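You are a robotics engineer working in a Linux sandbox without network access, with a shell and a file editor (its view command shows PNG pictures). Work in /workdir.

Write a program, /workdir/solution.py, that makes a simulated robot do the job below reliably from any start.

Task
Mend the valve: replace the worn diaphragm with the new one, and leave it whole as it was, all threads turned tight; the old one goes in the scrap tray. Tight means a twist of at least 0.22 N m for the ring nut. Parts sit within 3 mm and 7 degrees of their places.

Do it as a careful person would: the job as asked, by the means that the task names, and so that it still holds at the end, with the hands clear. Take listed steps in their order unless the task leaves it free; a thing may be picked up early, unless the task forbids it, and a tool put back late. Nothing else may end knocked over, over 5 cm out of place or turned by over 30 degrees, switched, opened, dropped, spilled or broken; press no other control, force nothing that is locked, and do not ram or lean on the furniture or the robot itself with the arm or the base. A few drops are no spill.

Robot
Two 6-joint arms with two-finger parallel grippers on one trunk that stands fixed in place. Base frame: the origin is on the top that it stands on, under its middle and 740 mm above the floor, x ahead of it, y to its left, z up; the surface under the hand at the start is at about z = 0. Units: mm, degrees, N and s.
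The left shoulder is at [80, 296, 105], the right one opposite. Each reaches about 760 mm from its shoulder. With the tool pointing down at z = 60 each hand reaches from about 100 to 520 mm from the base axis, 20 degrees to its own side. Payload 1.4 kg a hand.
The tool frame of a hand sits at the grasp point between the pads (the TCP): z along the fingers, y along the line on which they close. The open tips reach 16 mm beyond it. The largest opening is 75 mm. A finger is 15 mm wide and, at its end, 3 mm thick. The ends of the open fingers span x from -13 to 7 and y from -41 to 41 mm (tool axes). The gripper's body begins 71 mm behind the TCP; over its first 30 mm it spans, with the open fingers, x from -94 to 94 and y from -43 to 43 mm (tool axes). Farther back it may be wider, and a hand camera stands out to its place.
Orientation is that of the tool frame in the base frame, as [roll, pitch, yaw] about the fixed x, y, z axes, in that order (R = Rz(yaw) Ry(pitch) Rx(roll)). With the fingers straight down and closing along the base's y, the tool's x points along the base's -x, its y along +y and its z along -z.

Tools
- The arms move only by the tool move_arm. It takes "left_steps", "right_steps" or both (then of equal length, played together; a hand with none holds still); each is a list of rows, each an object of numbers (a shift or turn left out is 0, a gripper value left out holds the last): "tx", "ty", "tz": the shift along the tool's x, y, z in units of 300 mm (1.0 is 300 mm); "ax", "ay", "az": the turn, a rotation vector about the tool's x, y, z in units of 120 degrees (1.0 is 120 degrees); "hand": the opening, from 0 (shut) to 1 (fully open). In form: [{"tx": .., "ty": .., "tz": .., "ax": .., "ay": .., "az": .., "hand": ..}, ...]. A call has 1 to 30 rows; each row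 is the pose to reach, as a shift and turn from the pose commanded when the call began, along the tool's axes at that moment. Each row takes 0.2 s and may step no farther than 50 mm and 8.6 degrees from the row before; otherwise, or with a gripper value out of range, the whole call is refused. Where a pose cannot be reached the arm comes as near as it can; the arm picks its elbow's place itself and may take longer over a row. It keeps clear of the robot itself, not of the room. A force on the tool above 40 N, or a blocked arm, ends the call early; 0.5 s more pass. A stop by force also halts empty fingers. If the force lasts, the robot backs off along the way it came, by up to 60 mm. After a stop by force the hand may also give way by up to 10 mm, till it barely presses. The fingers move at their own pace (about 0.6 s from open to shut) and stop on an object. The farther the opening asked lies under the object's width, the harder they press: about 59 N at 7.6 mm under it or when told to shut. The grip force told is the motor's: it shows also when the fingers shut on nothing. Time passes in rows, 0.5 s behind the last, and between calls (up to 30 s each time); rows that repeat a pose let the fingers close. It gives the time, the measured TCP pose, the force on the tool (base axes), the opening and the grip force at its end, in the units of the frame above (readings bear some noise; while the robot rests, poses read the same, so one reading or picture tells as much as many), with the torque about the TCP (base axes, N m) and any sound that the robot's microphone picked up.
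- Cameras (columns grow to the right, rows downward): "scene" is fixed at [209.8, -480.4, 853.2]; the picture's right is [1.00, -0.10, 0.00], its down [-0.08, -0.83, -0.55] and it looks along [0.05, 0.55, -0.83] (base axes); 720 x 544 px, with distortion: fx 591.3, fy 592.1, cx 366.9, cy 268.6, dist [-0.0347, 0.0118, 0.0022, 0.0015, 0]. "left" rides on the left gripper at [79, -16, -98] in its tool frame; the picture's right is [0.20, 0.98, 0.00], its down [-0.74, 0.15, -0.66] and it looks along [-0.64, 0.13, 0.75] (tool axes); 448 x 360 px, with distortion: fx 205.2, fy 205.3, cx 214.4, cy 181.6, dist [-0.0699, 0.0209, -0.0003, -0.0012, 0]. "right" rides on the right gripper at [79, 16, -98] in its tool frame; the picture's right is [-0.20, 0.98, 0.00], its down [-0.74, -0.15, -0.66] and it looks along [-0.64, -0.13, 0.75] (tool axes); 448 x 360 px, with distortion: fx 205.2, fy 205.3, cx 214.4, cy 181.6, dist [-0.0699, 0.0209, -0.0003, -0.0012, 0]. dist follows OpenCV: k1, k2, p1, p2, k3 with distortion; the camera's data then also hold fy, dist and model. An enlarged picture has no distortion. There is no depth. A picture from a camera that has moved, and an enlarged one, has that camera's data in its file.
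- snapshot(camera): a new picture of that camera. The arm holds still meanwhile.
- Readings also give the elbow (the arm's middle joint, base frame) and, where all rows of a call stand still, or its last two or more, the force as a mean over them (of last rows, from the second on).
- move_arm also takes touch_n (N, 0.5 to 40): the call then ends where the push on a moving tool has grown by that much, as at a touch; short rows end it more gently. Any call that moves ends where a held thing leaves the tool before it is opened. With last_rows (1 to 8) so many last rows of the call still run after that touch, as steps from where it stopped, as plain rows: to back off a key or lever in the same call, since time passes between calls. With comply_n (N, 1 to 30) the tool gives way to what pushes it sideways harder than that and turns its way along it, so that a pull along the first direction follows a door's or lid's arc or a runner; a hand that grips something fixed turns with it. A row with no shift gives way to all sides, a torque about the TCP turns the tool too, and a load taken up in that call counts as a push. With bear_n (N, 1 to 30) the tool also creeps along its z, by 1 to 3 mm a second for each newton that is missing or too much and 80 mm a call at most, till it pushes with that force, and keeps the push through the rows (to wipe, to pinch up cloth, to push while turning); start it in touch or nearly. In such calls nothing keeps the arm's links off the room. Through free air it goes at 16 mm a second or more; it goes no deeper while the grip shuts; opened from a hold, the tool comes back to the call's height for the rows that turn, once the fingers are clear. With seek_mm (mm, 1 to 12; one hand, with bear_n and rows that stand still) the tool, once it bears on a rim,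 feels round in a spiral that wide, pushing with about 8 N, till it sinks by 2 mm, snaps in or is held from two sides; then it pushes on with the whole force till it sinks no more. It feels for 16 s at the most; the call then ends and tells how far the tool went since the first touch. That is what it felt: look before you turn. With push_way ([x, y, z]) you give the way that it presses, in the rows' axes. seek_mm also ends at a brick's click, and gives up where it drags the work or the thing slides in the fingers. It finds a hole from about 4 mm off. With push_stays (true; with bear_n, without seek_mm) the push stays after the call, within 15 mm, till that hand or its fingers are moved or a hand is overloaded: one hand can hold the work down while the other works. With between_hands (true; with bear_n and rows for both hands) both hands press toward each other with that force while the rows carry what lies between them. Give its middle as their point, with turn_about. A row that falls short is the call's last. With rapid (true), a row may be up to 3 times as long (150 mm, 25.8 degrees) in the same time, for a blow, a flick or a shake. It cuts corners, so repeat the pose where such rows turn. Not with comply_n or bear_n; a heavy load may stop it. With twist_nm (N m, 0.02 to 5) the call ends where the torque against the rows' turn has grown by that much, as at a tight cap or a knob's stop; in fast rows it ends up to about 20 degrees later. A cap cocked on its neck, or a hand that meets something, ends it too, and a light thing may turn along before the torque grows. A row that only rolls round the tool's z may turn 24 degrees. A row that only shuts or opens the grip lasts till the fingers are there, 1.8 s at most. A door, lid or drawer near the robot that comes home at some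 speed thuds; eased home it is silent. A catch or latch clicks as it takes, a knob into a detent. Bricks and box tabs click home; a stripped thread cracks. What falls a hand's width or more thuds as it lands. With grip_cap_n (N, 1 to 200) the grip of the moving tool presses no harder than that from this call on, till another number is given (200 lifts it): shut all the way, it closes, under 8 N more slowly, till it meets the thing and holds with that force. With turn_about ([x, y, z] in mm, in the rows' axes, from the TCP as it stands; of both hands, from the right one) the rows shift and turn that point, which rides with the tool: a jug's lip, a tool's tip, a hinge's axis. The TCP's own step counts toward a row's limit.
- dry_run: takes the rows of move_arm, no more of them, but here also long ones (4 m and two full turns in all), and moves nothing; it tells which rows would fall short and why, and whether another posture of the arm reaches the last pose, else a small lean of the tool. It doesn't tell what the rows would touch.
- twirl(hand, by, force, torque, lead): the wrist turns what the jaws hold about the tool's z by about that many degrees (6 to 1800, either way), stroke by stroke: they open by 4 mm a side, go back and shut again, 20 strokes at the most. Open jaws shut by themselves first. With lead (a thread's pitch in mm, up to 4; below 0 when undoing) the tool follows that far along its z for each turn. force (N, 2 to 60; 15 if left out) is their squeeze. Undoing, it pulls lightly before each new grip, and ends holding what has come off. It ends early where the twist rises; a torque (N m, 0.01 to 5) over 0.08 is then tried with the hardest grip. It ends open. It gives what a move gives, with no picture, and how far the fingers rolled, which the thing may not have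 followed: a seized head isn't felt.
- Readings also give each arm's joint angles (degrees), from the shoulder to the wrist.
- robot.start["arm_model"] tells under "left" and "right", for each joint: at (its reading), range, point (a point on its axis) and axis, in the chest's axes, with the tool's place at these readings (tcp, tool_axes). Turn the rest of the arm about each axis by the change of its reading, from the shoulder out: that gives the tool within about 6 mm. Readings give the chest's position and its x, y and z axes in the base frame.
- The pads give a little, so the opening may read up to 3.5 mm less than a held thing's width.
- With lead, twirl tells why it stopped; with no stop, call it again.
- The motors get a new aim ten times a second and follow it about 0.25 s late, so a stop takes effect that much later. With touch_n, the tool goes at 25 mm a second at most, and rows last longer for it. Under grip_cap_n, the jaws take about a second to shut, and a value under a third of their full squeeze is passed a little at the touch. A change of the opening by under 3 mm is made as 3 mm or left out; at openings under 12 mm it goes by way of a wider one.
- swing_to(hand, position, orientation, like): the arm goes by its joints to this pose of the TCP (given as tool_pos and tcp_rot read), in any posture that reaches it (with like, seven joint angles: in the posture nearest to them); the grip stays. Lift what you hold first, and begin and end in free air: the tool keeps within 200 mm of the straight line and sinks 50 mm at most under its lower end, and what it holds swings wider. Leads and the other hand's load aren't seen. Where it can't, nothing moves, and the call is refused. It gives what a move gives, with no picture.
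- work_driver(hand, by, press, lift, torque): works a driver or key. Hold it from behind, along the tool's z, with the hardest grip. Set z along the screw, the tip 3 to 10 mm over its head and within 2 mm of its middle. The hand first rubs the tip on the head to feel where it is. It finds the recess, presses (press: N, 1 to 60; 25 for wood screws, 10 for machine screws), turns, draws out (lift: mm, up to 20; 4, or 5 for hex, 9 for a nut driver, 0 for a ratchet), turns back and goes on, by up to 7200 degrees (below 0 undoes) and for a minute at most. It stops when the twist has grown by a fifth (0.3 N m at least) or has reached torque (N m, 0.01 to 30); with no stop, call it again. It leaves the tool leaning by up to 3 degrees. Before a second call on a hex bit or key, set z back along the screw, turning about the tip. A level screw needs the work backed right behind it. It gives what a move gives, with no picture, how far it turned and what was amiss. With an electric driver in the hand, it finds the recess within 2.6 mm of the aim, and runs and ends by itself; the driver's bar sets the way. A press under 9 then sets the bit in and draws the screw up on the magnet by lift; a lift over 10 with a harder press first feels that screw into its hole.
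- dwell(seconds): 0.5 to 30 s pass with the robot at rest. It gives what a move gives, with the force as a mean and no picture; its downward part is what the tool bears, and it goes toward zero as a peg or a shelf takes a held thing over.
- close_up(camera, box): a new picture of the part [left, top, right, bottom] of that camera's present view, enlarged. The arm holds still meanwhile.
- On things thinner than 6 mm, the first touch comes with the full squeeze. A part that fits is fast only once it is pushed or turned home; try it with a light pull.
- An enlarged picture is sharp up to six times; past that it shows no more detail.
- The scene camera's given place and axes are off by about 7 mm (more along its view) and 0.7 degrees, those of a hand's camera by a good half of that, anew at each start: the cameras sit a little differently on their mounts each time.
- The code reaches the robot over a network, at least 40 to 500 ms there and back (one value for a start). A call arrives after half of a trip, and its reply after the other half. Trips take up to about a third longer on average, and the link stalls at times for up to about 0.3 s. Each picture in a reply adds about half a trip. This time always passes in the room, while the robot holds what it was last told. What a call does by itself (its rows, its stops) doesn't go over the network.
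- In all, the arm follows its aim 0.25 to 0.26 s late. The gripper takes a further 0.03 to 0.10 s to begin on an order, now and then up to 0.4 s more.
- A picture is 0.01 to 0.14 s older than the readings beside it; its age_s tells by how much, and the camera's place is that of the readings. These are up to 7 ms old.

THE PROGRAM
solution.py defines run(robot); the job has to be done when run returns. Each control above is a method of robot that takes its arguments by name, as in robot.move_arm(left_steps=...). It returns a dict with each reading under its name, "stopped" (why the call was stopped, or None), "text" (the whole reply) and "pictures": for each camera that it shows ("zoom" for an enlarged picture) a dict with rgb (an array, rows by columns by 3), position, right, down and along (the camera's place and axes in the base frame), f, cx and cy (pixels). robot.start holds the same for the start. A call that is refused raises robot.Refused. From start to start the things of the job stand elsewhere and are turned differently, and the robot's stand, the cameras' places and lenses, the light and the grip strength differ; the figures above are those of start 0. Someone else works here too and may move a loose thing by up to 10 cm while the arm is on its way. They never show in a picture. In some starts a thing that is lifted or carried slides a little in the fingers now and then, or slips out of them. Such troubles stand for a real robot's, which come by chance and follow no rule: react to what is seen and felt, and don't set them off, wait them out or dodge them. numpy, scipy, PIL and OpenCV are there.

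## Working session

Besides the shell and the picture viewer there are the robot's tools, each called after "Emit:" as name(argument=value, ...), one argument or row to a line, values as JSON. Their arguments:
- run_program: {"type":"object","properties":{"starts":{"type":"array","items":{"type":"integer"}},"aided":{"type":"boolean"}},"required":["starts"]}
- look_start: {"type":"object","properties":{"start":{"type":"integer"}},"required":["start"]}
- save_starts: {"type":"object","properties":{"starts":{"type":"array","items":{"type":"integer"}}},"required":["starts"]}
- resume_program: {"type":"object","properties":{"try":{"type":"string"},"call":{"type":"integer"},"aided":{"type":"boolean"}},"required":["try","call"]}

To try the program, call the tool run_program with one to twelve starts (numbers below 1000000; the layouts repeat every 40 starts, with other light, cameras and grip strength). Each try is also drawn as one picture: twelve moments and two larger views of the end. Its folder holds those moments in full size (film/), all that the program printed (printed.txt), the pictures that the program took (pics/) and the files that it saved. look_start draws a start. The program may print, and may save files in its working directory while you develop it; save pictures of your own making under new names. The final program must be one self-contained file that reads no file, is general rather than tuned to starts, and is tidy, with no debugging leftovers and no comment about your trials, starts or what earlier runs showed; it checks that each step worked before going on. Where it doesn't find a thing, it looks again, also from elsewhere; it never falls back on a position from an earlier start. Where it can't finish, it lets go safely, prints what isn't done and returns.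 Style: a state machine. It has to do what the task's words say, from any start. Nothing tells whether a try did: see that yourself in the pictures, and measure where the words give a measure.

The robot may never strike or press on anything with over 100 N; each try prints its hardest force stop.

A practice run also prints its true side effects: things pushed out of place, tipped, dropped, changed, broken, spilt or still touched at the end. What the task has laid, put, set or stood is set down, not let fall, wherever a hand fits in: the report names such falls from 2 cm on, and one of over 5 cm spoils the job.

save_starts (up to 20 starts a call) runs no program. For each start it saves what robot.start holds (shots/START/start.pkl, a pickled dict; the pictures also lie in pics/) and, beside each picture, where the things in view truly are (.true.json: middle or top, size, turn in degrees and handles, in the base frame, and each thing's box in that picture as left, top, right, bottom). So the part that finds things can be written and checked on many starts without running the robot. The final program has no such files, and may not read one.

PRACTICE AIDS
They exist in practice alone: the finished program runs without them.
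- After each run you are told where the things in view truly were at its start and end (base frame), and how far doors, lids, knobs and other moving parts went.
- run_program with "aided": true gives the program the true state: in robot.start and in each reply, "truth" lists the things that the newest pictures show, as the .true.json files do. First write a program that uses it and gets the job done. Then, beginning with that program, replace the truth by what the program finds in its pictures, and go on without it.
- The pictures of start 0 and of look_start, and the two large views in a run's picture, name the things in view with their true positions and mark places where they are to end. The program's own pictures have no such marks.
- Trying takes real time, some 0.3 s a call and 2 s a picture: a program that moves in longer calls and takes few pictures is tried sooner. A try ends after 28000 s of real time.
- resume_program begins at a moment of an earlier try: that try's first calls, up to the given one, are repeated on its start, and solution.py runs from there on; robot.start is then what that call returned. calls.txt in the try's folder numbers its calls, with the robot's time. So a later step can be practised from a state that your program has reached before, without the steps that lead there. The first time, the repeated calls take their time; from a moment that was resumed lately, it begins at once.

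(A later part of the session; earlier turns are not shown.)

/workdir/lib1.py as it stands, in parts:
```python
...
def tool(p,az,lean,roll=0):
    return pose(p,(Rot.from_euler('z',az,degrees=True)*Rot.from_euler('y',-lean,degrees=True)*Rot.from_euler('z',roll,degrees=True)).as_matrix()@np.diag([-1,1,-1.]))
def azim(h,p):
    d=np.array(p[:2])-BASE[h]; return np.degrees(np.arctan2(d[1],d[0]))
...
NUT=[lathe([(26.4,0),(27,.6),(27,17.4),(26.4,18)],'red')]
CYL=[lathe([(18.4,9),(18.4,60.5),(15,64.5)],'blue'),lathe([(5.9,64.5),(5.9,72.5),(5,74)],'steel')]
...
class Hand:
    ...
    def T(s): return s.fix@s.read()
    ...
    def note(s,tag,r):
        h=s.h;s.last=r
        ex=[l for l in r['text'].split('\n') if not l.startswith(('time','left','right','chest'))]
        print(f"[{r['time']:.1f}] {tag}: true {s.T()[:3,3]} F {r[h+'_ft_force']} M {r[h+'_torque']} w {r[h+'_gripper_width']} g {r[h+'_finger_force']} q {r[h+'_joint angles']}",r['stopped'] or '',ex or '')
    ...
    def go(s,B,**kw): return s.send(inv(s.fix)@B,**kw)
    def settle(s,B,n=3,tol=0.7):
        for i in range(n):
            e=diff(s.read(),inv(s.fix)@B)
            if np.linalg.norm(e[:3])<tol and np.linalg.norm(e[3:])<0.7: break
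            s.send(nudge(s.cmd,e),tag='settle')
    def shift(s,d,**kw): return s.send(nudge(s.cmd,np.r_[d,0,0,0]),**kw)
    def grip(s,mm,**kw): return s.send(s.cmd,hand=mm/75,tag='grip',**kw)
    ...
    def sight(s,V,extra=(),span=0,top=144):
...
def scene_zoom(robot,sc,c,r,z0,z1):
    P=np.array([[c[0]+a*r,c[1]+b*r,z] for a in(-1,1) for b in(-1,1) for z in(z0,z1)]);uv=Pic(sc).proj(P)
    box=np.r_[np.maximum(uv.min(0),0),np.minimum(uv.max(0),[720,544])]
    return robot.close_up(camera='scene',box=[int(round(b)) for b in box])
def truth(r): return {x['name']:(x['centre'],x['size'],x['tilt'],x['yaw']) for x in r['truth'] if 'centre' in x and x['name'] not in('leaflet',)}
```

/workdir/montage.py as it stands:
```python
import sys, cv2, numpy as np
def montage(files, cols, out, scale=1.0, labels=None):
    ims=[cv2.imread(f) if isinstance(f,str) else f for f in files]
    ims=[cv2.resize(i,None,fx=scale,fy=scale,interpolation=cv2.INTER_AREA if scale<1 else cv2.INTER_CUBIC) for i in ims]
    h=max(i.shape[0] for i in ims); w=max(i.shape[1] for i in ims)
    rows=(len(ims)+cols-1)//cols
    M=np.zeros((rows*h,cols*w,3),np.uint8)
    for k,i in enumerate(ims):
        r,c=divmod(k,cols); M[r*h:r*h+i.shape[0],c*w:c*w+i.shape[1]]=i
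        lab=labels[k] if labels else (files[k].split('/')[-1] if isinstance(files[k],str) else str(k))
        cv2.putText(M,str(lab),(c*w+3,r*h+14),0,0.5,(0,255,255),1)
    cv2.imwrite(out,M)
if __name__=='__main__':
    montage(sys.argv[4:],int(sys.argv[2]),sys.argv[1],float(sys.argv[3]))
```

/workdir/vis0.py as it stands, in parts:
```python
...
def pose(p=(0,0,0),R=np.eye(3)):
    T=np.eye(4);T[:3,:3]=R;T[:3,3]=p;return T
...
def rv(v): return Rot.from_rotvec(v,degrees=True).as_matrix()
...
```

Emit:
run_program(
  starts=[30],
  aided=true,
)

```text
start 30: the program ran to its end; ended at 84 s after 23 calls; force stops 0; side effects: none; picture: runs/007_start30/film.png
truly, at the start (base frame, mm): new diaphragm middle [251.0, 59.0, 13.0], turned 116.0 degrees; air cylinder middle [310.0, 200.0, 107.0], turned -90.0 degrees; ring nut middle [310.0, 200.0, 72.0], turned -90.0 degrees; scrap tray top [370.0, -130.0, 4.0], turned -90.0 degrees; scrap tray middle [370.0, -130.0, 16.0], turned -90.0 degrees; leaflet middle [584.0, 189.0, 133.0], turned -96.0 degrees
truly, at the end (base frame, mm): new diaphragm middle [251.0, 59.0, 13.0], turned 116.0 degrees; air cylinder middle [310.0, 200.0, 107.0], turned -91.0 degrees; ring nut middle [310.0, 200.0, 73.0], turned 4.0 degrees; scrap tray top [370.0, -130.0, 4.0], turned -90.0 degrees; scrap tray middle [370.0, -130.0, 16.0], turned -90.0 degrees; leaflet middle [584.0, 189.0, 133.0], turned -96.0 degrees
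2.5   1.19  0.8  -1.08 -1.2 ]
[6.4] settle: true [309.62 200.69 169.79] F [2.5, -0.2, 1.3] M [0.06, -0.03, -0.03] w 75.0 g 0.1 q [20.5, 6.2, 0.0, 87.6, 82.9, 88.7, 0.0]  
[7.4] settle: true [309.61 200.29 169.79] F [0.1, -0.3, 0.7] M [0.0, 0.02, -0.03] w 75.0 g 0.0 q [20.6, 6.2, 0.0, 87.6, 82.9, 88.8, 0.2]  
[8.7] go: true [309.82 198.95 130.26] F [1.2, 0.9, 2.1] M [0.02, 0.07, -0.01] w 75.0 g 0.0 q [21.0, 8.3, 0.0, 94.7, 76.8, 88.9, 0.4]  
   fit 4 valve 349 inl 0.77 [-0.51  0.81 -0.84 -0.19 -0.1   0.25] sd [0.2  0.11 0.41 0.1  0.2  0.19]
   true-read [ 1.17 -0.79  0.32  0.62 -1.19 -0.95]
[10.2] settle: true [309.93 200.38 122.24] F [-3.5, 1.6, -1.1] M [0.01, -0.02, 0.03] w 75.0 g 0.2 q [20.9, 9.7, 0.0, 94.9, 76.7, 88.8, 0.2]  
[11.2] settle: true [310.02 200.28 122.44] F [1.3, -1.4, 1.6] M [0.04, 0.02, 0.04] w 75.0 g 0.1 q [21.0, 9.7, 0.0, 94.9, 76.6, 88.9, 0.3]  
[12.3] settle: true [310.03 200.58 122.45] F [0.0, 0.2, -0.7] M [-0.04, -0.01, 0.04] w 75.0 g 0.1 q [21.0, 9.7, 0.0, 94.9, 76.7, 89.1, 0.2]  
[13.6] go: true [313.1  199.39  88.99] F [1.9, 0.2, 2.6] M [0.03, 0.03, -0.01] w 75.0 g 0.1 q [21.1, 9.7, 0.0, 102.3, 67.9, 89.0, 0.4]  
   fit 5 valve 315 inl 0.75 [-0.46 -0.34  0.53  0.13  0.21  0.11] sd [0.2  0.12 0.36 0.12 0.22 0.23]
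   true-read [ 1.68 -0.83  0.9   0.75 -0.98 -0.84]
[15.2] settle: true [308.92 200.32  82.35] F [1.6, 1.1, 1.6] M [-0.03, 0.0, -0.02] w 75.0 g 0.0 q [21.2, 10.1, 0.0, 103.7, 67.2, 89.0, 0.4]  
[16.2] settle: true [309.22 200.02  82.35] F [2.6, -0.4, 2.0] M [0.0, 0.05, 0.07] w 75.0 g 0.0 q [21.2, 10.0, 0.0, 103.8, 67.1, 89.1, 0.3]  
[17.2] settle: true [309.02 200.12  82.35] F [0.3, 0.2, 0.0] M [-0.03, -0.04, 0.0] w 75.0 g 0.1 q [21.2, 10.1, 0.0, 103.7, 67.2, 89.0, 0.3]  
   fit 6 valve 293 inl 0.79 [ 0.1  -0.03 -0.25 -0.03 -0.07  0.03] sd [0.22 0.13 0.37 0.13 0.25 0.25]
   true-read [ 1.88 -0.69  0.6   0.72 -1.05 -0.82]
[82.6] twirl: true [313.11 200.08  80.37] F [-0.1, -0.1, 0.2] M [-0.05, 0.03, 0.0] w 75.0 g 0.2 q [12.0, -3.8, 0.0, 118.9, 65.8, 88.0, 117.3]  ['fingers rolled: -103.0', 'strokes: 5']
   fit 7 valve 239 inl 0.75 [-3.32  0.47  0.7  -0.06 -0.72 -0.21] sd [0.17 0.22 0.38 0.26 0.18 0.34]
   true-read [-1.79 -0.23  1.41  0.66 -1.77 -1.02]
{'new diaphragm': ([251.0, 59.0, 13.0], [34.0, 34.0, 26.0], 0, 116.0), 'air cylinder': ([310.0, 200.0, 107.0], [44.0, 44.0, 74.0], 0, -91.0), 'ring nut': ([310.0, 200.0, 73.0], [54.0, 54.0, 18.0], 0, 4.0), 'scrap tray': ([370.0, -130.0, 16.0], [120.0, 100.0, 32.0], 0, -90.0)}
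```

```bash
cd /workdir; d=$(ls -d runs/* | tail -1); ls $d $d/pics | tr '\n' ' '; cat $d/printed.txt | head -12; python3 montage.py view/m.png 4 1 $d/fit*.png
```

```text
runs/007_start30: calls.txt film film.png fit001_fingers.png fit002_valve.png fit003_valve.png fit004_valve.png fit005_valve.png fit006_valve.png fit007_valve.png pics printed.txt sights.txt solution.py  runs/007_start30/pics: 000_left.json 000_left.png 000_right.json 000_right.png 000_scene.json 000_scene.png 001_zoom.json 001_zoom.png 004_zoom.json 004_zoom.png 006_zoom.json 006_zoom.png 011_zoom.json 011_zoom.png 017_zoom.json 017_zoom.png 022_zoom.json 022_zoom.png 023_zoom.json 023_zoom.png 026_zoom.json 026_zoom.png 027_zoom.json 027_zoom.png    fit 1 fingers 173 inl 0.64 [-1.32  0.49  0.7  -0.13  0.03  0.08] sd [0.15 0.11 0.35 0.21 0.28 0.24]
[1.8] go: true [367.5 296.6 195.3] F [4.9, 0.7, 3.8] M [0.0, 0.05, 0.03] w 75.0 g 0.1 q [0.5, 5.6, 0.0, 81.8, 77.5, 89.9, 0.5]  
[3.3] go: true [313.4 199.2 187. ] F [3.5, -0.2, 2.3] M [-0.07, 0.02, -0.1] w 75.0 g 0.2 q [21.5, 3.2, 0.0, 86.2, 81.8, 89.7, -0.1]  
   fit 2 valve 341 inl 0.81 [ 3.66 -0.24  1.53  0.71 -1.05 -0.89] sd [0.22 0.11 0.56 0.1  0.19 0.17]
   true-read [ 1.12 -1.98  1.55  0.71 -1.05 -0.89]
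[4.9] go: true [311.62 199.05 173.82] F [0.9, 0.3, 3.2] M [0.02, 0.0, -0.01] w 75.0 g 0.0 q [21.2, 6.0, 0.0, 86.9, 82.9, 89.3, -0.1]  
   fit 3 valve 362 inl 0.79 [-0.34 -0.54 -0.32  0.09 -0.03 -0.31] sd [0.19 0.1  0.49 0.09 0.17 0.16]
   true-read [ 1.   -2.5   1.19  0.8  -1.08 -1.2 ]
[6.4] settle: true [309.62 200.69 169.79] F [2.5, -0.2, 1.3] M [0.06, -0.03, -0.03] w 75.0 g 0.1 q [20.5, 6.2, 0.0, 87.6, 82.9, 88.7, 0.0]  
[7.4] settle: true [309.61 200.29 169.79] F [0.1, -0.3, 0.7] M [0.0, 0.02, -0.03] w 75.0 g 0.0 q [20.6, 6.2, 0.0, 87.6, 82.9, 88.8, 0.2]  
[8.7] go: true [309.82 198.95 130.26] F [1.2, 0.9, 2.1] M [0.02, 0.07, -0.01] w 75.0 g 0.0 q [21.0, 8.3, 0.0, 94.7, 76.8, 88.9, 0.4]  
   fit 4 valve 349 inl 0.77 [-0.51  0.81 -0.84 -0.19 -0.1   0.25] sd [0.2  0.11 0.41 0.1  0.2  0.19]
```

View /workdir/view/m.png

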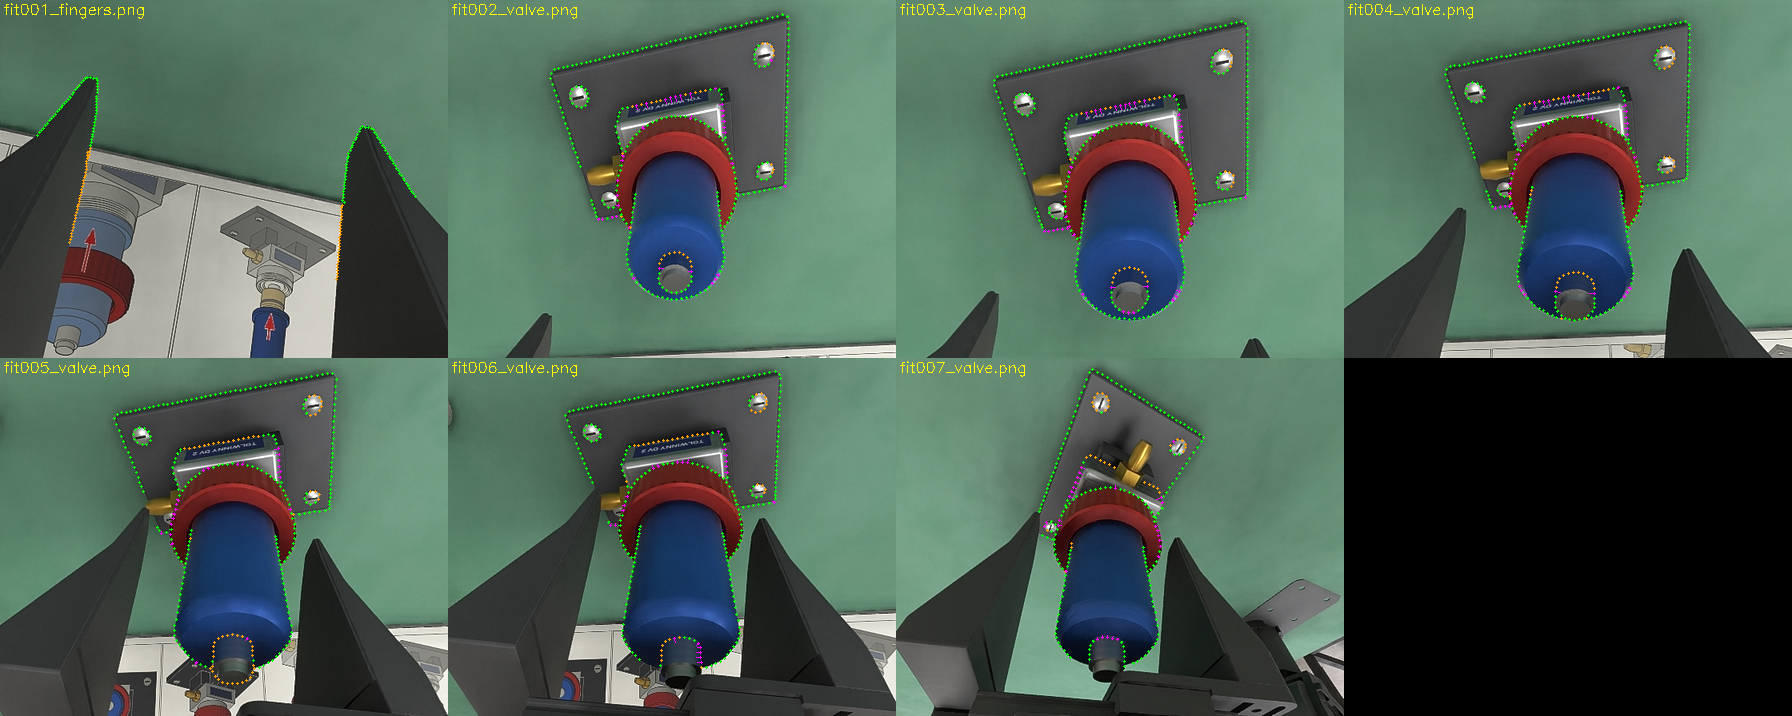

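```bash
cd /workdir; d=$(ls -d runs/* | tail -1); cat $d/calls.txt | tail -8; ls $d/film; python3 montage.py view/m.png 2 1 $d/pics/023_zoom.png $d/pics/027_zoom.png
```

```text
16 15.2 s move_arm
17 16.2 s move_arm
18 17.2 s move_arm
19 17.4 s close_up
20 17.9 s close_up
21 82.6 s twirl
22 82.8 s close_up
23 83.4 s close_up
00_0s.png
01_0s.png
02_5s.png
03_5s.png
04_11s.png
05_11s.png
06_17s.png
07_17s.png
08_83s.png
09_83s.png
10_84s.png
11_84s.png
```

View /workdir/runs/007_start30/film.png

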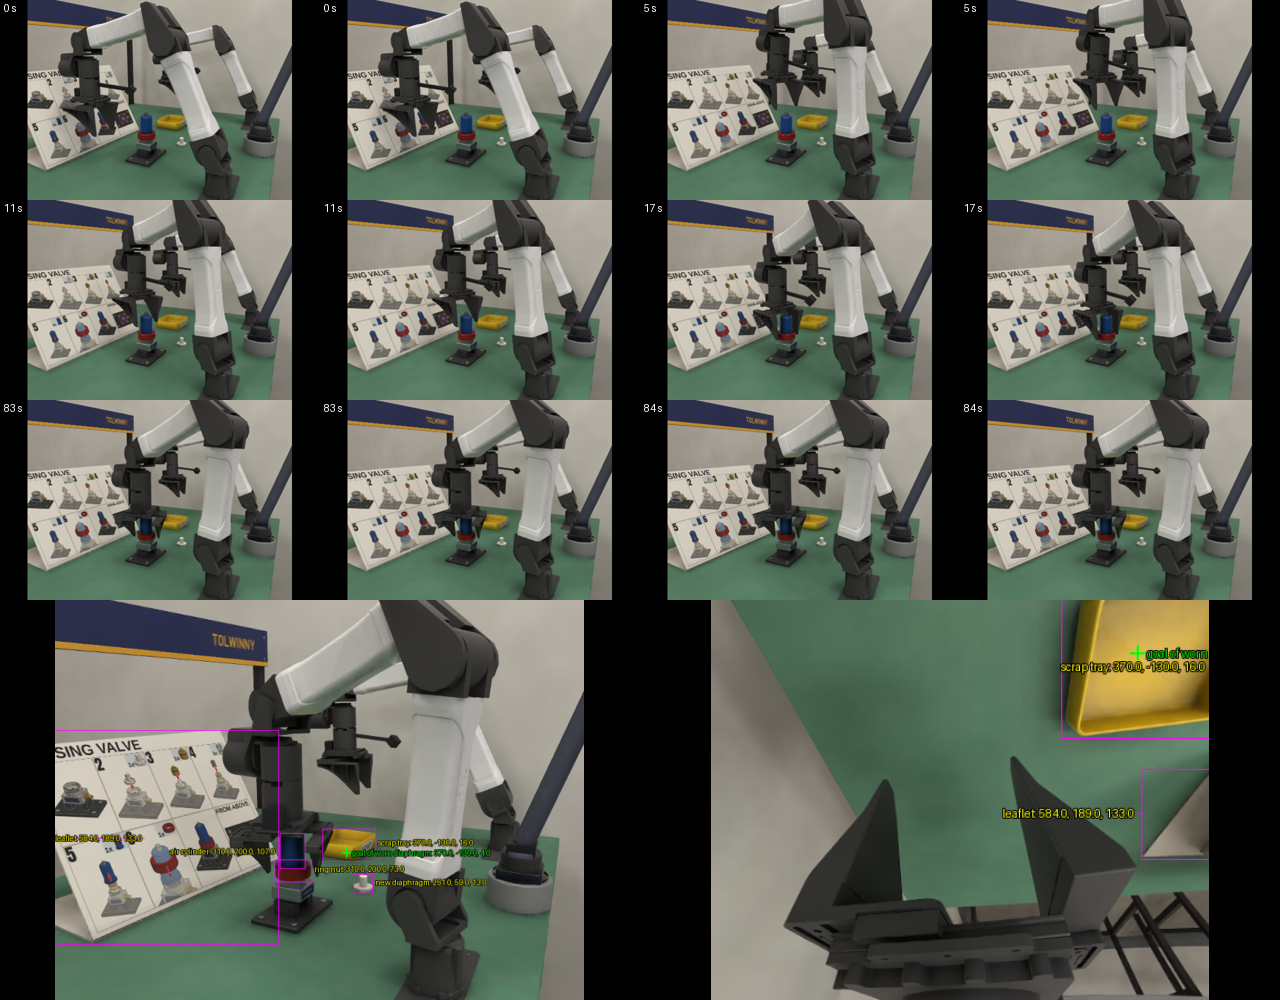

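View /workdir/view/m.png

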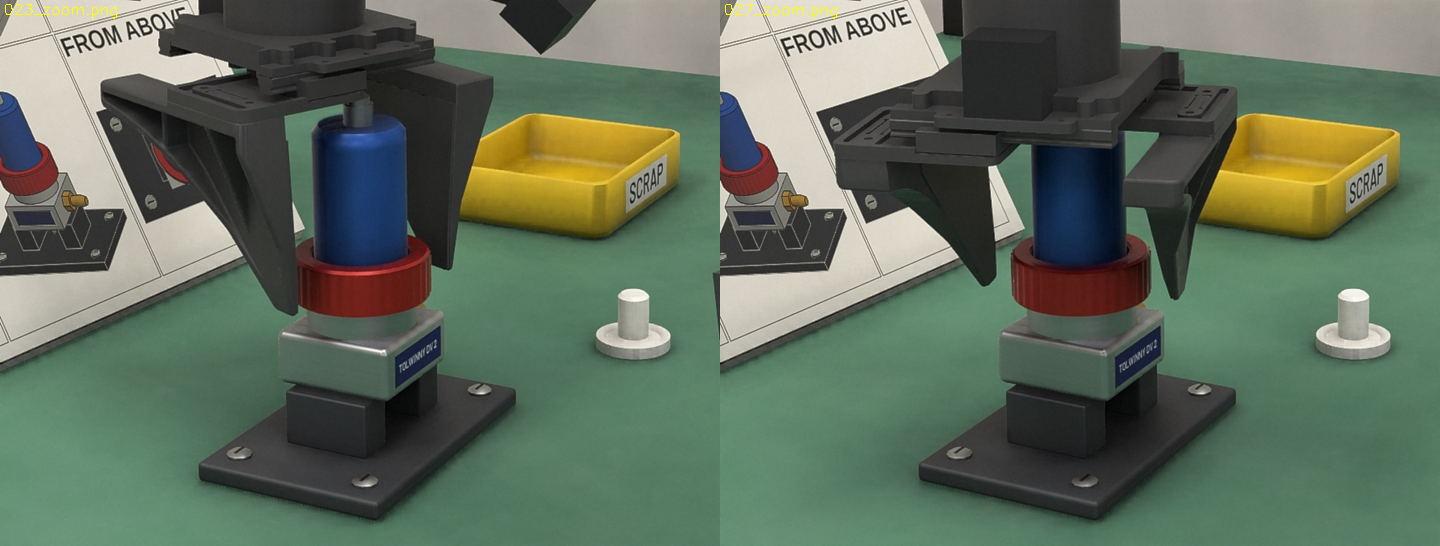

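```bash
cd /workdir; cat > main.py <<'E'
def run(robot):
    v=np.array([310,200.]);V=pose([*v,0]);h='left'
    sc=robot.snapshot(camera='scene')['pictures']['scene']
    a=Hand(robot,h);az=azim(h,v);a.merr=pose([-1.32,0.49,0.7],rv([-.13,.03,.08]))
    nz=63.5
    top=lambda:[(NUT,V@pose([0,0,nz])),(CYL,V@pose([0,0,70]))]
    a.sight(V,top(),span=10)
    a.go(tool([*v,nz+19],az,0,10),astep=8)
    for k in range(5):
        B=tool([*v,nz+19],az,0,-100);a.go(B,astep=8,hand=70/75);a.sight(V,top());a.settle(B,1)
        a.grip(0,grip_cap_n=30)
        for roll in (-50,0,50,100):
            a.go(tool([*v,nz+19+(roll+100)/360*2],az,0,roll),astep=8)
        z=a.T()[2,3];a.shift([0,0,8],step=4);print('rise',a.T()[2,3]-z)
        t=truth(scene_zoom(robot,sc,v,60,0,170));print(t['ring nut'],t['air cylinder'])
        a.shift([0,0,-8],step=4)
        a.grip(70)
        nz=t['ring nut'][0][2]-9
        if nz>69:break
        a.go(tool([*v,nz+19],az,0,0),astep=8)
E
cat vis0.py lib1.py main.py > solution.py
```

```text
(no output)
```

Emit:
resume_program(
  try="007_start30",
  call=21,
  aided=true,
)

```text
start 30: the program ran to its end; ended at 206 s after 69 calls; force stops 0; side effects: none; picture: runs/008_start30/film.png
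truly, at the start (base frame, mm): new diaphragm middle [251.0, 59.0, 13.0], turned 116.0 degrees; air cylinder middle [310.0, 200.0, 107.0], turned -90.0 degrees; ring nut middle [310.0, 200.0, 72.0], turned -90.0 degrees; scrap tray top [370.0, -130.0, 4.0], turned -90.0 degrees; scrap tray middle [370.0, -130.0, 16.0], turned -90.0 degrees; leaflet middle [584.0, 189.0, 133.0], turned -96.0 degrees
truly, at the end (base frame, mm): new diaphragm middle [251.0, 59.0, 13.0], turned 116.0 degrees; air cylinder middle [311.0, 200.0, 107.0], turned -91.0 degrees; ring nut middle [310.0, 200.0, 77.0], turned -81.0 degrees; scrap tray top [370.0, -130.0, 4.0], turned -90.0 degrees; scrap tray middle [370.0, -130.0, 16.0], turned -90.0 degrees; leaflet middle [584.0, 189.0, 133.0], turned -96.0 degrees
-0.9, -5.4] M [-0.14, -0.3, -0.1] w 53.6 g 25.9 q [11.1, 1.2, 0.0, 112.8, 68.0, 88.1, 88.9]  
rise 0.5699962021533622
([310.0, 200.0, 76.0], [54.0, 54.0, 18.0], 0, 80.0) ([311.0, 200.0, 107.0], [44.0, 44.0, 74.0], 0, -91.0)
[176.7] go: true [310.54 196.89  87.49] F [2.5, -1.6, 2.3] M [0.05, -0.03, -0.11] w 53.6 g 25.9 q [11.1, 1.2, 0.0, 112.9, 67.6, 88.1, 89.0]  
[177.9] grip: true [310.46 197.5   87.1 ] F [2.3, -0.3, 1.0] M [-0.04, 0.03, -0.01] w 69.8 g 0.1 q [11.0, 1.1, 0.0, 113.1, 67.6, 88.2, 89.3]  
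[181.5] go: true [308.55 201.14  85.59] F [-4.0, 2.4, -2.0] M [-0.03, -0.04, 0.05] w 69.8 g 0.0 q [20.1, 10.7, 0.0, 102.7, 68.3, 88.5, -0.3]  
[184.9] go: true [312.84 200.29  85.62] F [2.8, -1.3, 1.1] M [0.03, 0.02, 0.06] w 69.8 g 0.1 q [29.1, 1.2, 0.0, 112.8, 67.6, 88.3, -91.1]  
   fit 6 valve 262 inl 0.79 [ 0.3   0.19 -0.29 -0.03 -0.08  0.17] sd [0.13 0.21 0.35 0.25 0.15 0.28]
   true-read [-0.11 -3.29  2.43  0.87 -1.96 -0.53]
[186.4] settle: true [309.96 200.13  86.22] F [3.3, -0.6, 1.0] M [0.04, 0.04, 0.06] w 69.8 g 0.1 q [29.5, 0.0, 0.0, 113.7, 67.4, 88.3, -91.8]  
[188.2] grip: true [310.16 199.93  86.12] F [1.8, 0.9, -0.3] M [-0.02, 0.02, 0.04] w 53.6 g 26.2 q [29.5, 0.0, 0.0, 113.7, 67.4, 88.3, -92.3]  
[190.5] go: true [308.94 200.62  86.99] F [-3.8, 1.2, 0.5] M [0.07, -0.19, -0.12] w 53.6 g 26.4 q [27.0, 7.0, 0.0, 106.3, 67.7, 88.8, -45.1]  
[192.7] go: true [308.28 199.11  88.05] F [-2.5, -0.4, 0.6] M [-0.02, 0.01, -0.07] w 53.6 g 26.5 q [20.9, 10.2, 0.0, 102.6, 68.3, 88.7, -1.5]  
[194.9] go: true [309.25 197.6   88.56] F [3.3, -0.5, 1.5] M [-0.26, -0.15, -0.08] w 53.6 g 26.1 q [14.2, 8.8, 0.0, 104.6, 69.0, 88.1, 41.7]  
[197.1] go: true [310.95 196.59  88.3 ] F [3.9, -2.1, 3.0] M [-0.01, 0.08, -0.13] w 53.6 g 25.9 q [11.3, 1.2, 0.0, 112.7, 67.9, 88.2, 89.2]  
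[198.5] go: true [310.05 196.99  88.58] F [0.4, -2.1, -4.8] M [-0.01, 0.0, -0.1] w 53.6 g 25.7 q [11.2, 1.2, 0.0, 112.6, 68.2, 88.3, 89.2]  
rise 0.27531122257568086
([310.0, 200.0, 77.0], [54.0, 54.0, 18.0], 0, -81.0) ([311.0, 200.0, 107.0], [44.0, 44.0, 74.0], 0, -91.0)
[200.3] go: true [310.95 196.78  88.4 ] F [3.3, -2.3, 2.7] M [0.04, 0.07, -0.04] w 53.6 g 25.4 q [11.2, 1.2, 0.0, 112.7, 67.9, 88.2, 89.3]  
[202.0] grip: true [310.54 196.09  88.48] F [-0.9, -0.5, 0.0] M [0.05, 0.05, -0.02] w 69.8 g 0.1 q [11.3, 1.2, 0.0, 112.6, 68.0, 88.1, 89.2]  
[205.4] go: true [308.77 201.94  86.4 ] F [-0.5, 0.6, 0.4] M [0.04, 0.0, 0.09] w 69.8 g 0.1 q [20.1, 10.5, 0.0, 102.8, 68.3, 88.5, -0.5]
```

```bash
cd /workdir; d=$(ls -d runs/* | tail -1); echo $d; grep -v "fit " $d/printed.txt | cut -c1-200
```

```text
runs/008_start30
   true-read [-2.1   0.29  1.58  0.66 -1.74 -0.91]
[87.8] go: true [307.78 201.    82.04] F [-1.6, 0.4, -1.3] M [0.0, 0.01, 0.04] w 75.0 g 0.1 q [19.4, 11.2, 0.0, 102.8, 67.7, 88.8, 9.2]  
[91.4] go: true [311.76 200.93  82.47] F [2.1, -0.8, 0.4] M [0.05, -0.05, 0.04] w 70.1 g 0.1 q [29.8, 1.6, 0.0, 112.9, 67.0, 88.5, -90.8]  
   true-read [-0.11 -3.8   2.21  0.9  -1.96 -0.66]
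[93.0] settle: true [308.85 199.97  82.28] F [3.3, -1.3, 1.1] M [0.04, 0.0, 0.04] w 70.1 g 0.1 q [29.7, 0.2, 0.0, 114.4, 66.8, 88.5, -91.5]  
[94.8] grip: true [309.64 199.46  82.4 ] F [2.0, -1.3, 0.2] M [-0.01, 0.11, 0.01] w 53.0 g 26.8 q [29.7, 0.0, 0.0, 114.6, 66.4, 88.5, -91.7]  
[97.0] go: true [308.61 199.96  83.38] F [-5.2, 0.9, -0.1] M [-0.02, -0.35, -0.09] w 53.0 g 26.5 q [27.0, 7.1, 0.0, 107.0, 66.8, 88.6, -44.8]  
[99.1] go: true [308.46 198.34  84.25] F [-3.6, 0.6, -0.5] M [0.04, 0.04, -0.12] w 53.0 g 26.6 q [20.9, 10.1, 0.0, 103.5, 67.2, 88.8, -1.2]  
[101.4] go: true [309.74 197.12  84.57] F [2.2, -0.8, 2.9] M [-0.26, -0.16, -0.11] w 53.0 g 26.7 q [14.2, 8.6, 0.0, 105.5, 67.9, 88.2, 42.0]  
[103.5] go: true [311.13 196.81  84.61] F [-0.7, 0.1, 0.6] M [-0.15, -0.5, -0.07] w 53.0 g 27.1 q [11.0, 1.3, 0.0, 113.5, 66.9, 88.0, 88.4]  
[104.8] go: true [309.62 196.72  84.86] F [-0.7, -0.4, -5.1] M [-0.24, -0.41, -0.14] w 53.0 g 26.1 q [11.1, 1.2, 0.0, 113.4, 67.3, 88.0, 88.6]  
rise 0.24705783751502963
([310.0, 200.0, 73.0], [54.0, 54.0, 18.0], 0, -159.0) ([311.0, 200.0, 107.0], [44.0, 44.0, 74.0], 0, -91.0)
[106.5] go: true [310.53 196.22  84.48] F [2.1, 0.1, 1.6] M [-0.15, -0.21, -0.06] w 53.0 g 26.9 q [11.1, 1.2, 0.0, 113.5, 67.0, 88.0, 88.8]  
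[107.8] grip: true [310.98 197.13  83.41] F [2.2, -0.1, 1.1] M [-0.06, 0.01, -0.04] w 70.1 g 0.1 q [11.1, 1.2, 0.0, 113.7, 66.8, 88.2, 89.4]  
[111.2] go: true [309.05 201.06  82.61] F [-4.7, 2.8, -1.0] M [-0.06, -0.04, 0.01] w 70.1 g 0.6 q [20.1, 10.7, 0.0, 103.3, 67.5, 88.6, -0.4]  
[114.5] go: true [312.45 199.23  82.  ] F [3.9, -2.4, 1.5] M [0.05, 0.0, 0.06] w 70.1 g 0.0 q [29.3, 1.2, 0.0, 113.5, 66.8, 88.3, -91.2]  
   true-read [-0.17 -3.37  2.38  0.81 -1.94 -0.62]
[116.0] settle: true [309.11 200.76  82.98] F [1.9, -0.1, 0.0] M [-0.04, 0.01, 0.02] w 70.1 g 0.2 q [29.4, 0.0, 0.0, 114.4, 66.7, 88.3, -91.7]  
[117.9] grip: true [310.21 200.64  83.02] F [-1.1, 0.5, 0.5] M [-0.09, -0.17, 0.0] w 53.3 g 25.6 q [29.3, 0.0, 0.0, 114.4, 66.6, 88.3, -92.5]  
[120.1] go: true [308.58 200.75  83.97] F [-3.9, 1.0, 0.6] M [0.02, -0.19, -0.12] w 53.3 g 26.2 q [27.0, 7.4, 0.0, 106.7, 67.4, 88.7, -45.0]  
[122.5] go: true [308.03 199.44  84.93] F [-4.1, 0.3, 0.4] M [-0.06, -0.03, -0.06] w 53.3 g 26.0 q [20.8, 10.4, 0.0, 103.2, 67.8, 88.7, -1.2]  
[124.7] go: true [308.89 197.02  85.43] F [3.4, -1.5, 2.2] M [-0.26, -0.06, -0.13] w 53.0 g 31.6 q [14.2, 8.5, 0.0, 105.5, 68.0, 87.9, 41.9]  
[126.9] go: true [310.31 196.02  84.66] F [0.9, -1.0, -0.3] M [-0.13, -0.19, -0.12] w 53.0 g 32.2 q [11.3, 1.2, 0.0, 113.4, 67.1, 88.1, 89.2]  
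[128.1] go: true [308.99 196.33  85.12] F [-2.4, -1.0, -7.8] M [-0.17, -0.14, -0.08] w 53.0 g 31.6 q [11.3, 1.2, 0.0, 113.4, 67.4, 88.1, 89.4]  
rise 0.46001684703793444
([310.0, 200.0, 74.0], [54.0, 54.0, 18.0], 0, 42.0) ([311.0, 200.0, 107.0], [44.0, 44.0, 74.0], 0, -91.0)
[129.8] go: true [310.6  196.31  84.97] F [0.9, -1.0, -0.4] M [-0.04, 0.02, -0.08] w 53.0 g 31.8 q [11.3, 1.3, 0.0, 113.4, 67.1, 88.1, 89.4]  
[131.0] grip: true [310.81 196.81  84.69] F [1.1, -0.3, 0.2] M [-0.04, 0.01, 0.01] w 70.1 g 0.0 q [11.2, 1.3, 0.0, 113.4, 67.1, 88.3, 89.4]  
[134.3] go: true [308.2  201.36  83.66] F [-0.6, -0.1, -0.8] M [-0.01, -0.03, 0.04] w 70.1 g 0.0 q [20.1, 10.6, 0.0, 103.3, 67.8, 88.6, -0.3]  
[137.7] go: true [312.75 199.99  84.8 ] F [3.8, -1.3, 0.5] M [0.03, 0.01, 0.04] w 70.1 g 0.0 q [29.2, 1.0, 0.0, 113.1, 67.3, 88.3, -91.3]  
   true-read [ 0.09 -3.2   2.23  0.89 -1.91 -0.67]
[139.2] settle: true [310.52 200.34  83.64] F [2.2, -1.8, 0.5] M [-0.02, 0.0, 0.02] w 70.1 g 0.0 q [29.5, 0.6, 0.0, 113.7, 67.3, 88.4, -91.6]  
[141.0] grip: true [309.69 199.74  84.31] F [2.2, -0.9, 1.2] M [0.02, 0.2, -0.05] w 53.3 g 26.7 q [29.6, 0.1, 0.0, 114.0, 67.1, 88.3, -92.1]  
[143.2] go: true [308.98 200.54  85.1 ] F [-6.4, 0.8, 0.5] M [-0.03, -0.26, -0.08] w 53.3 g 26.0 q [27.2, 7.2, 0.0, 106.5, 67.4, 88.9, -44.9]  
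[145.4] go: true [308.73 198.73  85.96] F [-3.2, -3.2, 1.1] M [0.32, -0.17, -0.06] w 53.3 g 25.5 q [20.9, 10.4, 0.0, 102.8, 68.0, 88.7, -0.9]  
[147.7] go: true [309.99 197.6   86.59] F [1.9, -0.9, 2.0] M [-0.21, -0.15, -0.08] w 53.3 g 25.7 q [14.2, 8.8, 0.0, 104.9, 68.5, 88.1, 42.0]  
[149.9] go: true [311.1  197.3   86.22] F [3.4, -1.6, 0.9] M [0.0, -0.02, -0.11] w 53.3 g 26.0 q [11.3, 1.3, 0.0, 113.0, 67.5, 88.5, 89.0]  
[151.3] go: true [310.29 197.1   86.39] F [0.2, -1.3, -4.9] M [-0.12, -0.27, -0.11] w 53.3 g 26.1 q [11.4, 1.3, 0.0, 112.9, 67.8, 88.4, 89.0]  
rise 0.1700892697654126
([310.0, 200.0, 75.0], [54.0, 54.0, 18.0], 0, -118.0) ([311.0, 200.0, 107.0], [44.0, 44.0, 74.0], 0, -91.0)
[153.1] go: true [311.   196.7   86.11] F [3.0, -1.8, 2.1] M [-0.06, -0.17, -0.09] w 53.3 g 25.3 q [11.4, 1.3, 0.0, 113.0, 67.5, 88.5, 89.1]  
[154.3] grip: true [311.43 198.    85.64] F [3.5, -0.7, 1.2] M [-0.01, 0.03, -0.03] w 70.4 g 0.1 q [11.2, 1.3, 0.0, 113.1, 67.5, 88.6, 89.6]  
[157.8] go: true [308.22 201.86  84.19] F [-5.3, 3.1, -2.3] M [-0.01, 0.0, 0.03] w 70.4 g 0.0 q [20.1, 10.5, 0.0, 103.2, 68.0, 88.6, -0.3]  
[161.1] go: true [312.1  200.81  84.5 ] F [3.6, -2.1, 2.4] M [0.03, 0.06, 0.04] w 70.4 g 0.1 q [29.2, 0.9, 0.0, 113.1, 67.5, 88.3, -91.4]  
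   true-read [-0.33 -3.48  2.68  0.91 -1.88 -0.7 ]
[162.6] settle: true [308.68 200.46  84.58] F [2.2, -0.4, 1.9] M [0.0, 0.03, 0.05] w 70.4 g 0.1 q [29.5, 0.1, 0.0, 114.1, 67.2, 88.4, -91.5]  
[164.4] grip: true [309.76 200.04  85.01] F [2.1, -0.9, 1.1] M [0.0, 0.1, 0.07] w 53.6 g 26.3 q [29.5, -0.2, 0.0, 114.2, 66.8, 88.3, -91.7]  
[166.6] go: true [308.73 200.33  85.98] F [-2.0, -1.6, 1.4] M [0.07, -0.05, -0.13] w 53.6 g 26.5 q [27.0, 7.1, 0.0, 106.5, 67.4, 88.7, -45.0]  
[168.9] go: true [308.67 198.82  87.16] F [0.0, -4.2, 1.8] M [0.29, -0.14, -0.11] w 53.6 g 25.9 q [20.8, 10.3, 0.0, 102.7, 68.1, 88.7, -1.1]  
[171.2] go: true [309.44 197.3   87.76] F [2.3, -1.7, 3.2] M [-0.11, -0.09, -0.07] w 53.6 g 25.5 q [14.1, 8.7, 0.0, 104.9, 68.6, 88.1, 42.1]  
[173.4] go: true [310.64 196.79  87.49] F [1.0, -0.7, 2.2] M [-0.07, -0.41, -0.1] w 53.6 g 25.8 q [11.1, 1.2, 0.0, 112.9, 67.6, 88.1, 88.6]  
[174.8] go: true [309.52 197.19  88.06] F [-1.2, -0.9, -5.4] M [-0.14, -0.3, -0.1] w 53.6 g 25.9 q [11.1, 1.2, 0.0, 112.8, 68.0, 88.1, 88.9]  
rise 0.5699962021533622
([310.0, 200.0, 76.0], [54.0, 54.0, 18.0], 0, 80.0) ([311.0, 200.0, 107.0], [44.0, 44.0, 74.0], 0, -91.0)
[176.7] go: true [310.54 196.89  87.49] F [2.5, -1.6, 2.3] M [0.05, -0.03, -0.11] w 53.6 g 25.9 q [11.1, 1.2, 0.0, 112.9, 67.6, 88.1, 89.0]  
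[177.9] grip: true [310.46 197.5   87.1 ] F [2.3, -0.3, 1.0] M [-0.04, 0.03, -0.01] w 69.8 g 0.1 q [11.0, 1.1, 0.0, 113.1, 67.6, 88.2, 89.3]  
[181.5] go: true [308.55 201.14  85.59] F [-4.0, 2.4, -2.0] M [-0.03, -0.04, 0.05] w 69.8 g 0.0 q [20.1, 10.7, 0.0, 102.7, 68.3, 88.5, -0.3]  
[184.9] go: true [312.84 200.29  85.62] F [2.8, -1.3, 1.1] M [0.03, 0.02, 0.06] w 69.8 g 0.1 q [29.1, 1.2, 0.0, 112.8, 67.6, 88.3, -91.1]  
   true-read [-0.11 -3.29  2.43  0.87 -1.96 -0.53]
[186.4] settle: true [309.96 200.13  86.22] F [3.3, -0.6, 1.0] M [0.04, 0.04, 0.06] w 69.8 g 0.1 q [29.5, 0.0, 0.0, 113.7, 67.4, 88.3, -91.8]  
[188.2] grip: true [310.16 199.93  86.12] F [1.8, 0.9, -0.3] M [-0.02, 0.02, 0.04] w 53.6 g 26.2 q [29.5, 0.0, 0.0, 113.7, 67.4, 88.3, -92.3]  
[190.5] go: true [308.94 200.62  86.99] F [-3.8, 1.2, 0.5] M [0.07, -0.19, -0.12] w 53.6 g 26.4 q [27.0, 7.0, 0.0, 106.3, 67.7, 88.8, -45.1]  
[192.7] go: true [308.28 199.11  88.05] F [-2.5, -0.4, 0.6] M [-0.02, 0.01, -0.07] w 53.6 g 26.5 q [20.9, 10.2, 0.0, 102.6, 68.3, 88.7, -1.5]  
[194.9] go: true [309.25 197.6   88.56] F [3.3, -0.5, 1.5] M [-0.26, -0.15, -0.08] w 53.6 g 26.1 q [14.2, 8.8, 0.0, 104.6, 69.0, 88.1, 41.7]  
[197.1] go: true [310.95 196.59  88.3 ] F [3.9, -2.1, 3.0] M [-0.01, 0.08, -0.13] w 53.6 g 25.9 q [11.3, 1.2, 0.0, 112.7, 67.9, 88.2, 89.2]  
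[198.5] go: true [310.05 196.99  88.58] F [0.4, -2.1, -4.8] M [-0.01, 0.0, -0.1] w 53.6 g 25.7 q [11.2, 1.2, 0.0, 112.6, 68.2, 88.3, 89.2]  
rise 0.27531122257568086
([310.0, 200.0, 77.0], [54.0, 54.0, 18.0], 0, -81.0) ([311.0, 200.0, 107.0], [44.0, 44.0, 74.0], 0, -91.0)
[200.3] go: true [310.95 196.78  88.4 ] F [3.3, -2.3, 2.7] M [0.04, 0.07, -0.04] w 53.6 g 25.4 q [11.2, 1.2, 0.0, 112.7, 67.9, 88.2, 89.3]  
[202.0] grip: true [310.54 196.09  88.48] F [-0.9, -0.5, 0.0] M [0.05, 0.05, -0.02] w 69.8 g 0.1 q [11.3, 1.2, 0.0, 112.6, 68.0, 88.1, 89.2]  
[205.4] go: true [308.77 201.94  86.4 ] F [-0.5, 0.6, 0.4] M [0.04, 0.0, 0.09] w 69.8 g 0.1 q [20.1, 10.5, 0.0, 102.8, 68.3, 88.5, -0.5]  
```

```bash
cd /workdir; cat > main.py <<'E'
def roll_rows(a0,a1,hand,tz=0,n=None):
    n=n or int(np.ceil(abs(a1-a0)/23.5))
    return [dict(az=-(a0+(a1-a0)*k/n)/120,tz=tz/300,hand=hand) for k in range(1,n+1)]
def run(robot):
    v=np.array([310,200.]);V=pose([*v,0]);h='left'
    sc=robot.snapshot(camera='scene')['pictures']['scene']
    a=Hand(robot,h);az=azim(h,v);a.merr=pose([-1.32,0.49,0.7],rv([-.13,.03,.08]))
    nz=68
    top=lambda:[(NUT,V@pose([0,0,nz])),(CYL,V@pose([0,0,70]))]
    a.sight(V,top(),span=10)
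    B=tool([*v,nz+19.5],az,0,0);a.go(B);a.settle(B,1)
    def call(rows,roll,tag,**kw):
        t0=time.time();r=robot.move_arm(left_steps=rows,**kw);a.cmd=a.cmd@pose(R=rv([0,0,-roll]));a.note(tag+' real %.1f'%(time.time()-t0),r)
    call(roll_rows(0,110,68/75),110,'pre')
    for k in range(5):
        rows=roll_rows(0,-220,68/75);rows.append(dict(rows[-1],hand=0))
        rows+=roll_rows(-220,0,0)
        call(rows,0,'stroke',grip_cap_n=25)
        z=a.T()[2,3];a.shift([0,0,10],step=5);rise=a.T()[2,3]-z;print('rise',rise)
        t=truth(scene_zoom(robot,sc,v,60,0,170));print(t['ring nut'],t['air cylinder'])
        a.shift([0,0,-9],step=5)
        a.grip(68)
        if rise>2.5:break
    t=truth(scene_zoom(robot,sc,v,60,0,170));print(t['ring nut'],t['air cylinder'])
    call(roll_rows(0,-110,1),-110,'back')
    a.go(tool([*v,130],az,0));a.go(tool([*v,121],az,15));nz=t['ring nut'][0][2]-9
    a.sight(V,top())
E
(echo "import time"; cat vis0.py lib1.py main.py) > solution.py
```

```text
(no output)
```

Emit:
resume_program(
  try="008_start30",
  call=69,
  aided=true,
)

```text
start 30: the program ran to its end; ended at 221 s after 31 calls; force stops 0; side effects: none; picture: runs/009_start30/film.png
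truly, at the start (base frame, mm): new diaphragm middle [251.0, 59.0, 13.0], turned 116.0 degrees; air cylinder middle [310.0, 200.0, 107.0], turned -90.0 degrees; ring nut middle [310.0, 200.0, 72.0], turned -90.0 degrees; scrap tray top [370.0, -130.0, 4.0], turned -90.0 degrees; scrap tray middle [370.0, -130.0, 16.0], turned -90.0 degrees; leaflet middle [584.0, 189.0, 133.0], turned -96.0 degrees
truly, at the end (base frame, mm): new diaphragm middle [251.0, 59.0, 13.0], turned 116.0 degrees; air cylinder middle [310.0, 203.0, 107.0], turned -89.0 degrees; ring nut middle [310.0, 202.0, 75.0], turned 120.0 degrees; scrap tray top [370.0, -130.0, 4.0], turned -90.0 degrees; scrap tray middle [370.0, -130.0, 16.0], turned -90.0 degrees; leaflet middle [584.0, 189.0, 133.0], turned -96.0 degrees
4.0, 54.0, 18.0], 0, 46.0) ([311.0, 200.0, 107.0], [44.0, 44.0, 74.0], 0, -91.0)
[193.3] go: true [311.75 194.08  90.35] F [0.9, -2.2, 0.9] M [0.0, -0.19, -0.05] w 53.9 g 20.9 q [10.8, -0.6, 0.0, 114.1, 68.3, 86.6, 99.9]  
[194.5] grip: true [312.56 197.99  89.25] F [0.6, -1.8, -0.9] M [-0.07, -0.02, -0.04] w 67.9 g 0.1 q [10.7, -0.6, 0.0, 114.1, 68.3, 87.9, 99.9]  
[200.7] stroke real 12.9: true [311.69 193.56  91.64] F [0.6, -2.0, 2.3] M [-0.01, -0.3, -0.11] w 53.3 g 25.5 q [10.8, -0.7, 0.0, 113.9, 68.4, 86.5, 99.3]  
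[202.0] go: true [310.69 193.97  91.92] F [-2.9, -2.2, -8.4] M [-0.16, -0.24, -0.05] w 53.3 g 26.3 q [10.8, -0.8, 0.0, 113.8, 68.8, 86.5, 99.6]  
rise 0.2764507576969777
([310.0, 200.0, 78.0], [54.0, 54.0, 18.0], 0, -99.0) ([311.0, 200.0, 107.0], [44.0, 44.0, 74.0], 0, -91.0)
[203.6] go: true [311.79 193.85  91.85] F [0.7, -2.5, 1.1] M [-0.05, -0.13, -0.06] w 53.3 g 25.9 q [10.8, -0.8, 0.0, 113.9, 68.5, 86.5, 99.7]  
[204.8] grip: true [313.02 197.95  90.76] F [4.0, -1.8, 0.3] M [0.0, 0.03, -0.02] w 68.5 g 0.0 q [10.7, -0.8, 0.0, 113.9, 68.5, 87.8, 100.4]  
[211.0] stroke real 12.3: true [311.86 194.03  93.06] F [4.2, -3.3, 1.9] M [0.06, -0.06, -0.06] w 53.0 g 26.1 q [10.7, -0.6, 0.0, 113.4, 69.1, 86.5, 100.0]  
[212.2] go: true [310.94 197.3   95.89] F [-0.4, -1.4, -3.7] M [-0.08, -0.04, -0.03] w 53.0 g 26.7 q [10.3, -0.8, 0.0, 112.9, 70.1, 87.0, 99.9]  
rise 2.830010491440845
([310.0, 204.0, 81.0], [54.0, 54.0, 18.0], 1, 120.0) ([310.0, 203.0, 107.0], [44.0, 44.0, 74.0], 0, -89.0)
[213.9] go: true [311.78 196.91  94.51] F [0.4, -0.1, -0.5] M [-0.06, 0.01, -0.04] w 53.0 g 26.5 q [10.4, -0.8, 0.0, 113.2, 69.5, 87.0, 100.0]  
[215.2] grip: true [312.56 199.51  93.77] F [1.3, 0.6, 1.6] M [-0.04, 0.07, -0.03] w 68.2 g 0.0 q [10.4, -0.8, 0.0, 113.2, 69.5, 87.9, 100.0]  
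([310.0, 202.0, 75.0], [54.0, 54.0, 18.0], 7, 120.0) ([310.0, 203.0, 107.0], [44.0, 44.0, 74.0], 0, -89.0)
[217.5] back real 3.0: true [311.09 203.27  91.99] F [-1.2, 1.3, -0.9] M [-0.01, 0.0, 0.03] w 75.0 g 0.0 q [19.1, 10.3, 0.0, 101.4, 69.7, 88.1, -0.1]  
[218.7] go: true [310.38 201.65 127.27] F [-3.7, 1.9, -2.4] M [-0.03, -0.05, 0.0] w 75.0 g 0.1 q [19.3, 10.3, 0.0, 93.4, 78.0, 88.1, -0.1]  
[220.1] go: true [313.21 199.99 121.72] F [4.4, -0.6, 2.3] M [-0.03, 0.11, -0.07] w 75.0 g 0.0 q [19.4, -2.8, 0.0, 107.5, 62.1, 88.1, 0.0]  
   fit 2 valve 317 inl 0.74 [0.43 2.21 1.09 0.93 0.85 0.82] sd [0.25 0.13 0.47 0.13 0.24 0.19]
   true-read [ 0.92 -3.4   2.45  1.94 -0.89 -0.4 ]
```

```bash
cd /workdir; d=$(ls -d runs/* | tail -1); echo $d; head -c 1500 $d/printed.txt; tail -3 $d/calls.txt
```

```text
runs/009_start30
   fit 1 valve 238 inl 0.82 [ 1.5  -3.21  1.27  1.01 -1.76 -1.19] sd [0.19 0.27 0.4  0.31 0.21 0.3 ]
   true-read [ 0.53 -3.77  1.28  1.01 -1.76 -1.19]
[170.8] go: true [309.37 198.41  86.05] F [-5.4, -0.3, -0.3] M [0.23, -0.05, -0.11] w 53.6 g 26.1 q [20.5, 10.7, 0.0, 102.3, 68.6, 88.4, -0.1]  
[171.8] settle: true [309.37 198.51  86.15] F [-5.0, -0.3, 0.1] M [0.21, -0.21, -0.07] w 53.6 g 25.8 q [20.4, 10.8, 0.0, 102.2, 68.7, 88.3, -0.2]  
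[173.6] pre real 3.0: true [313.57 200.8   87.62] F [5.1, -0.2, 2.5] M [0.03, 0.09, -0.08] w 67.6 g 0.2 q [10.5, -0.7, 0.0, 114.4, 67.9, 88.4, 100.2]  
[179.8] stroke real 12.1: true [311.69 194.4   89.16] F [0.2, -2.8, -0.2] M [0.06, -0.56, -0.08] w 53.0 g 20.7 q [10.8, -0.7, 0.0, 114.4, 67.9, 86.7, 99.4]  
[180.9] go: true [310.69 194.72  89.43] F [-3.0, -3.1, -9.1] M [-0.13, -0.32, -0.07] w 53.0 g 20.6 q [10.8, -0.7, 0.0, 114.3, 68.2, 86.7, 99.5]  
rise 0.27465506567827447
([310.0, 200.0, 76.0], [54.0, 54.0, 18.0], 0, -173.0) ([311.0, 200.0, 107.0], [44.0, 44.0, 74.0], 0, -91.0)
[182.7] go: true [312.   194.5   88.97] F [1.8, -3.2, 2.3] M [0.03, -0.19, 0.0] w 53.0 g 20.7 q [10.8, -0.7, 0.0, 114.4, 67.9, 86.8, 99.7]  
[184.2] grip: true [312.8  198.4   88.16] F [1.4, -2.1, 0.1] M [-0.05, 0.0, -0.03] w 68.2 g 0.1 q [10.7, -0.7, 0.0, 114.4, 67.9, 88.0, 100.1]  
[190.5] stroke real 11.7: true [311.84 193.98  90.45] F [1.1, -2.3, 1.2] M [0.03, -0.4, -0.09] w 53.9 g 21.5 q [10.8, -0.6, 0.0, 114.1, 68.2, 86.6, 99.7]  
[191.7] go: true [310.63 98 218.7 s move_arm
99 220.1 s move_arm
100 220.4 s close_up
```

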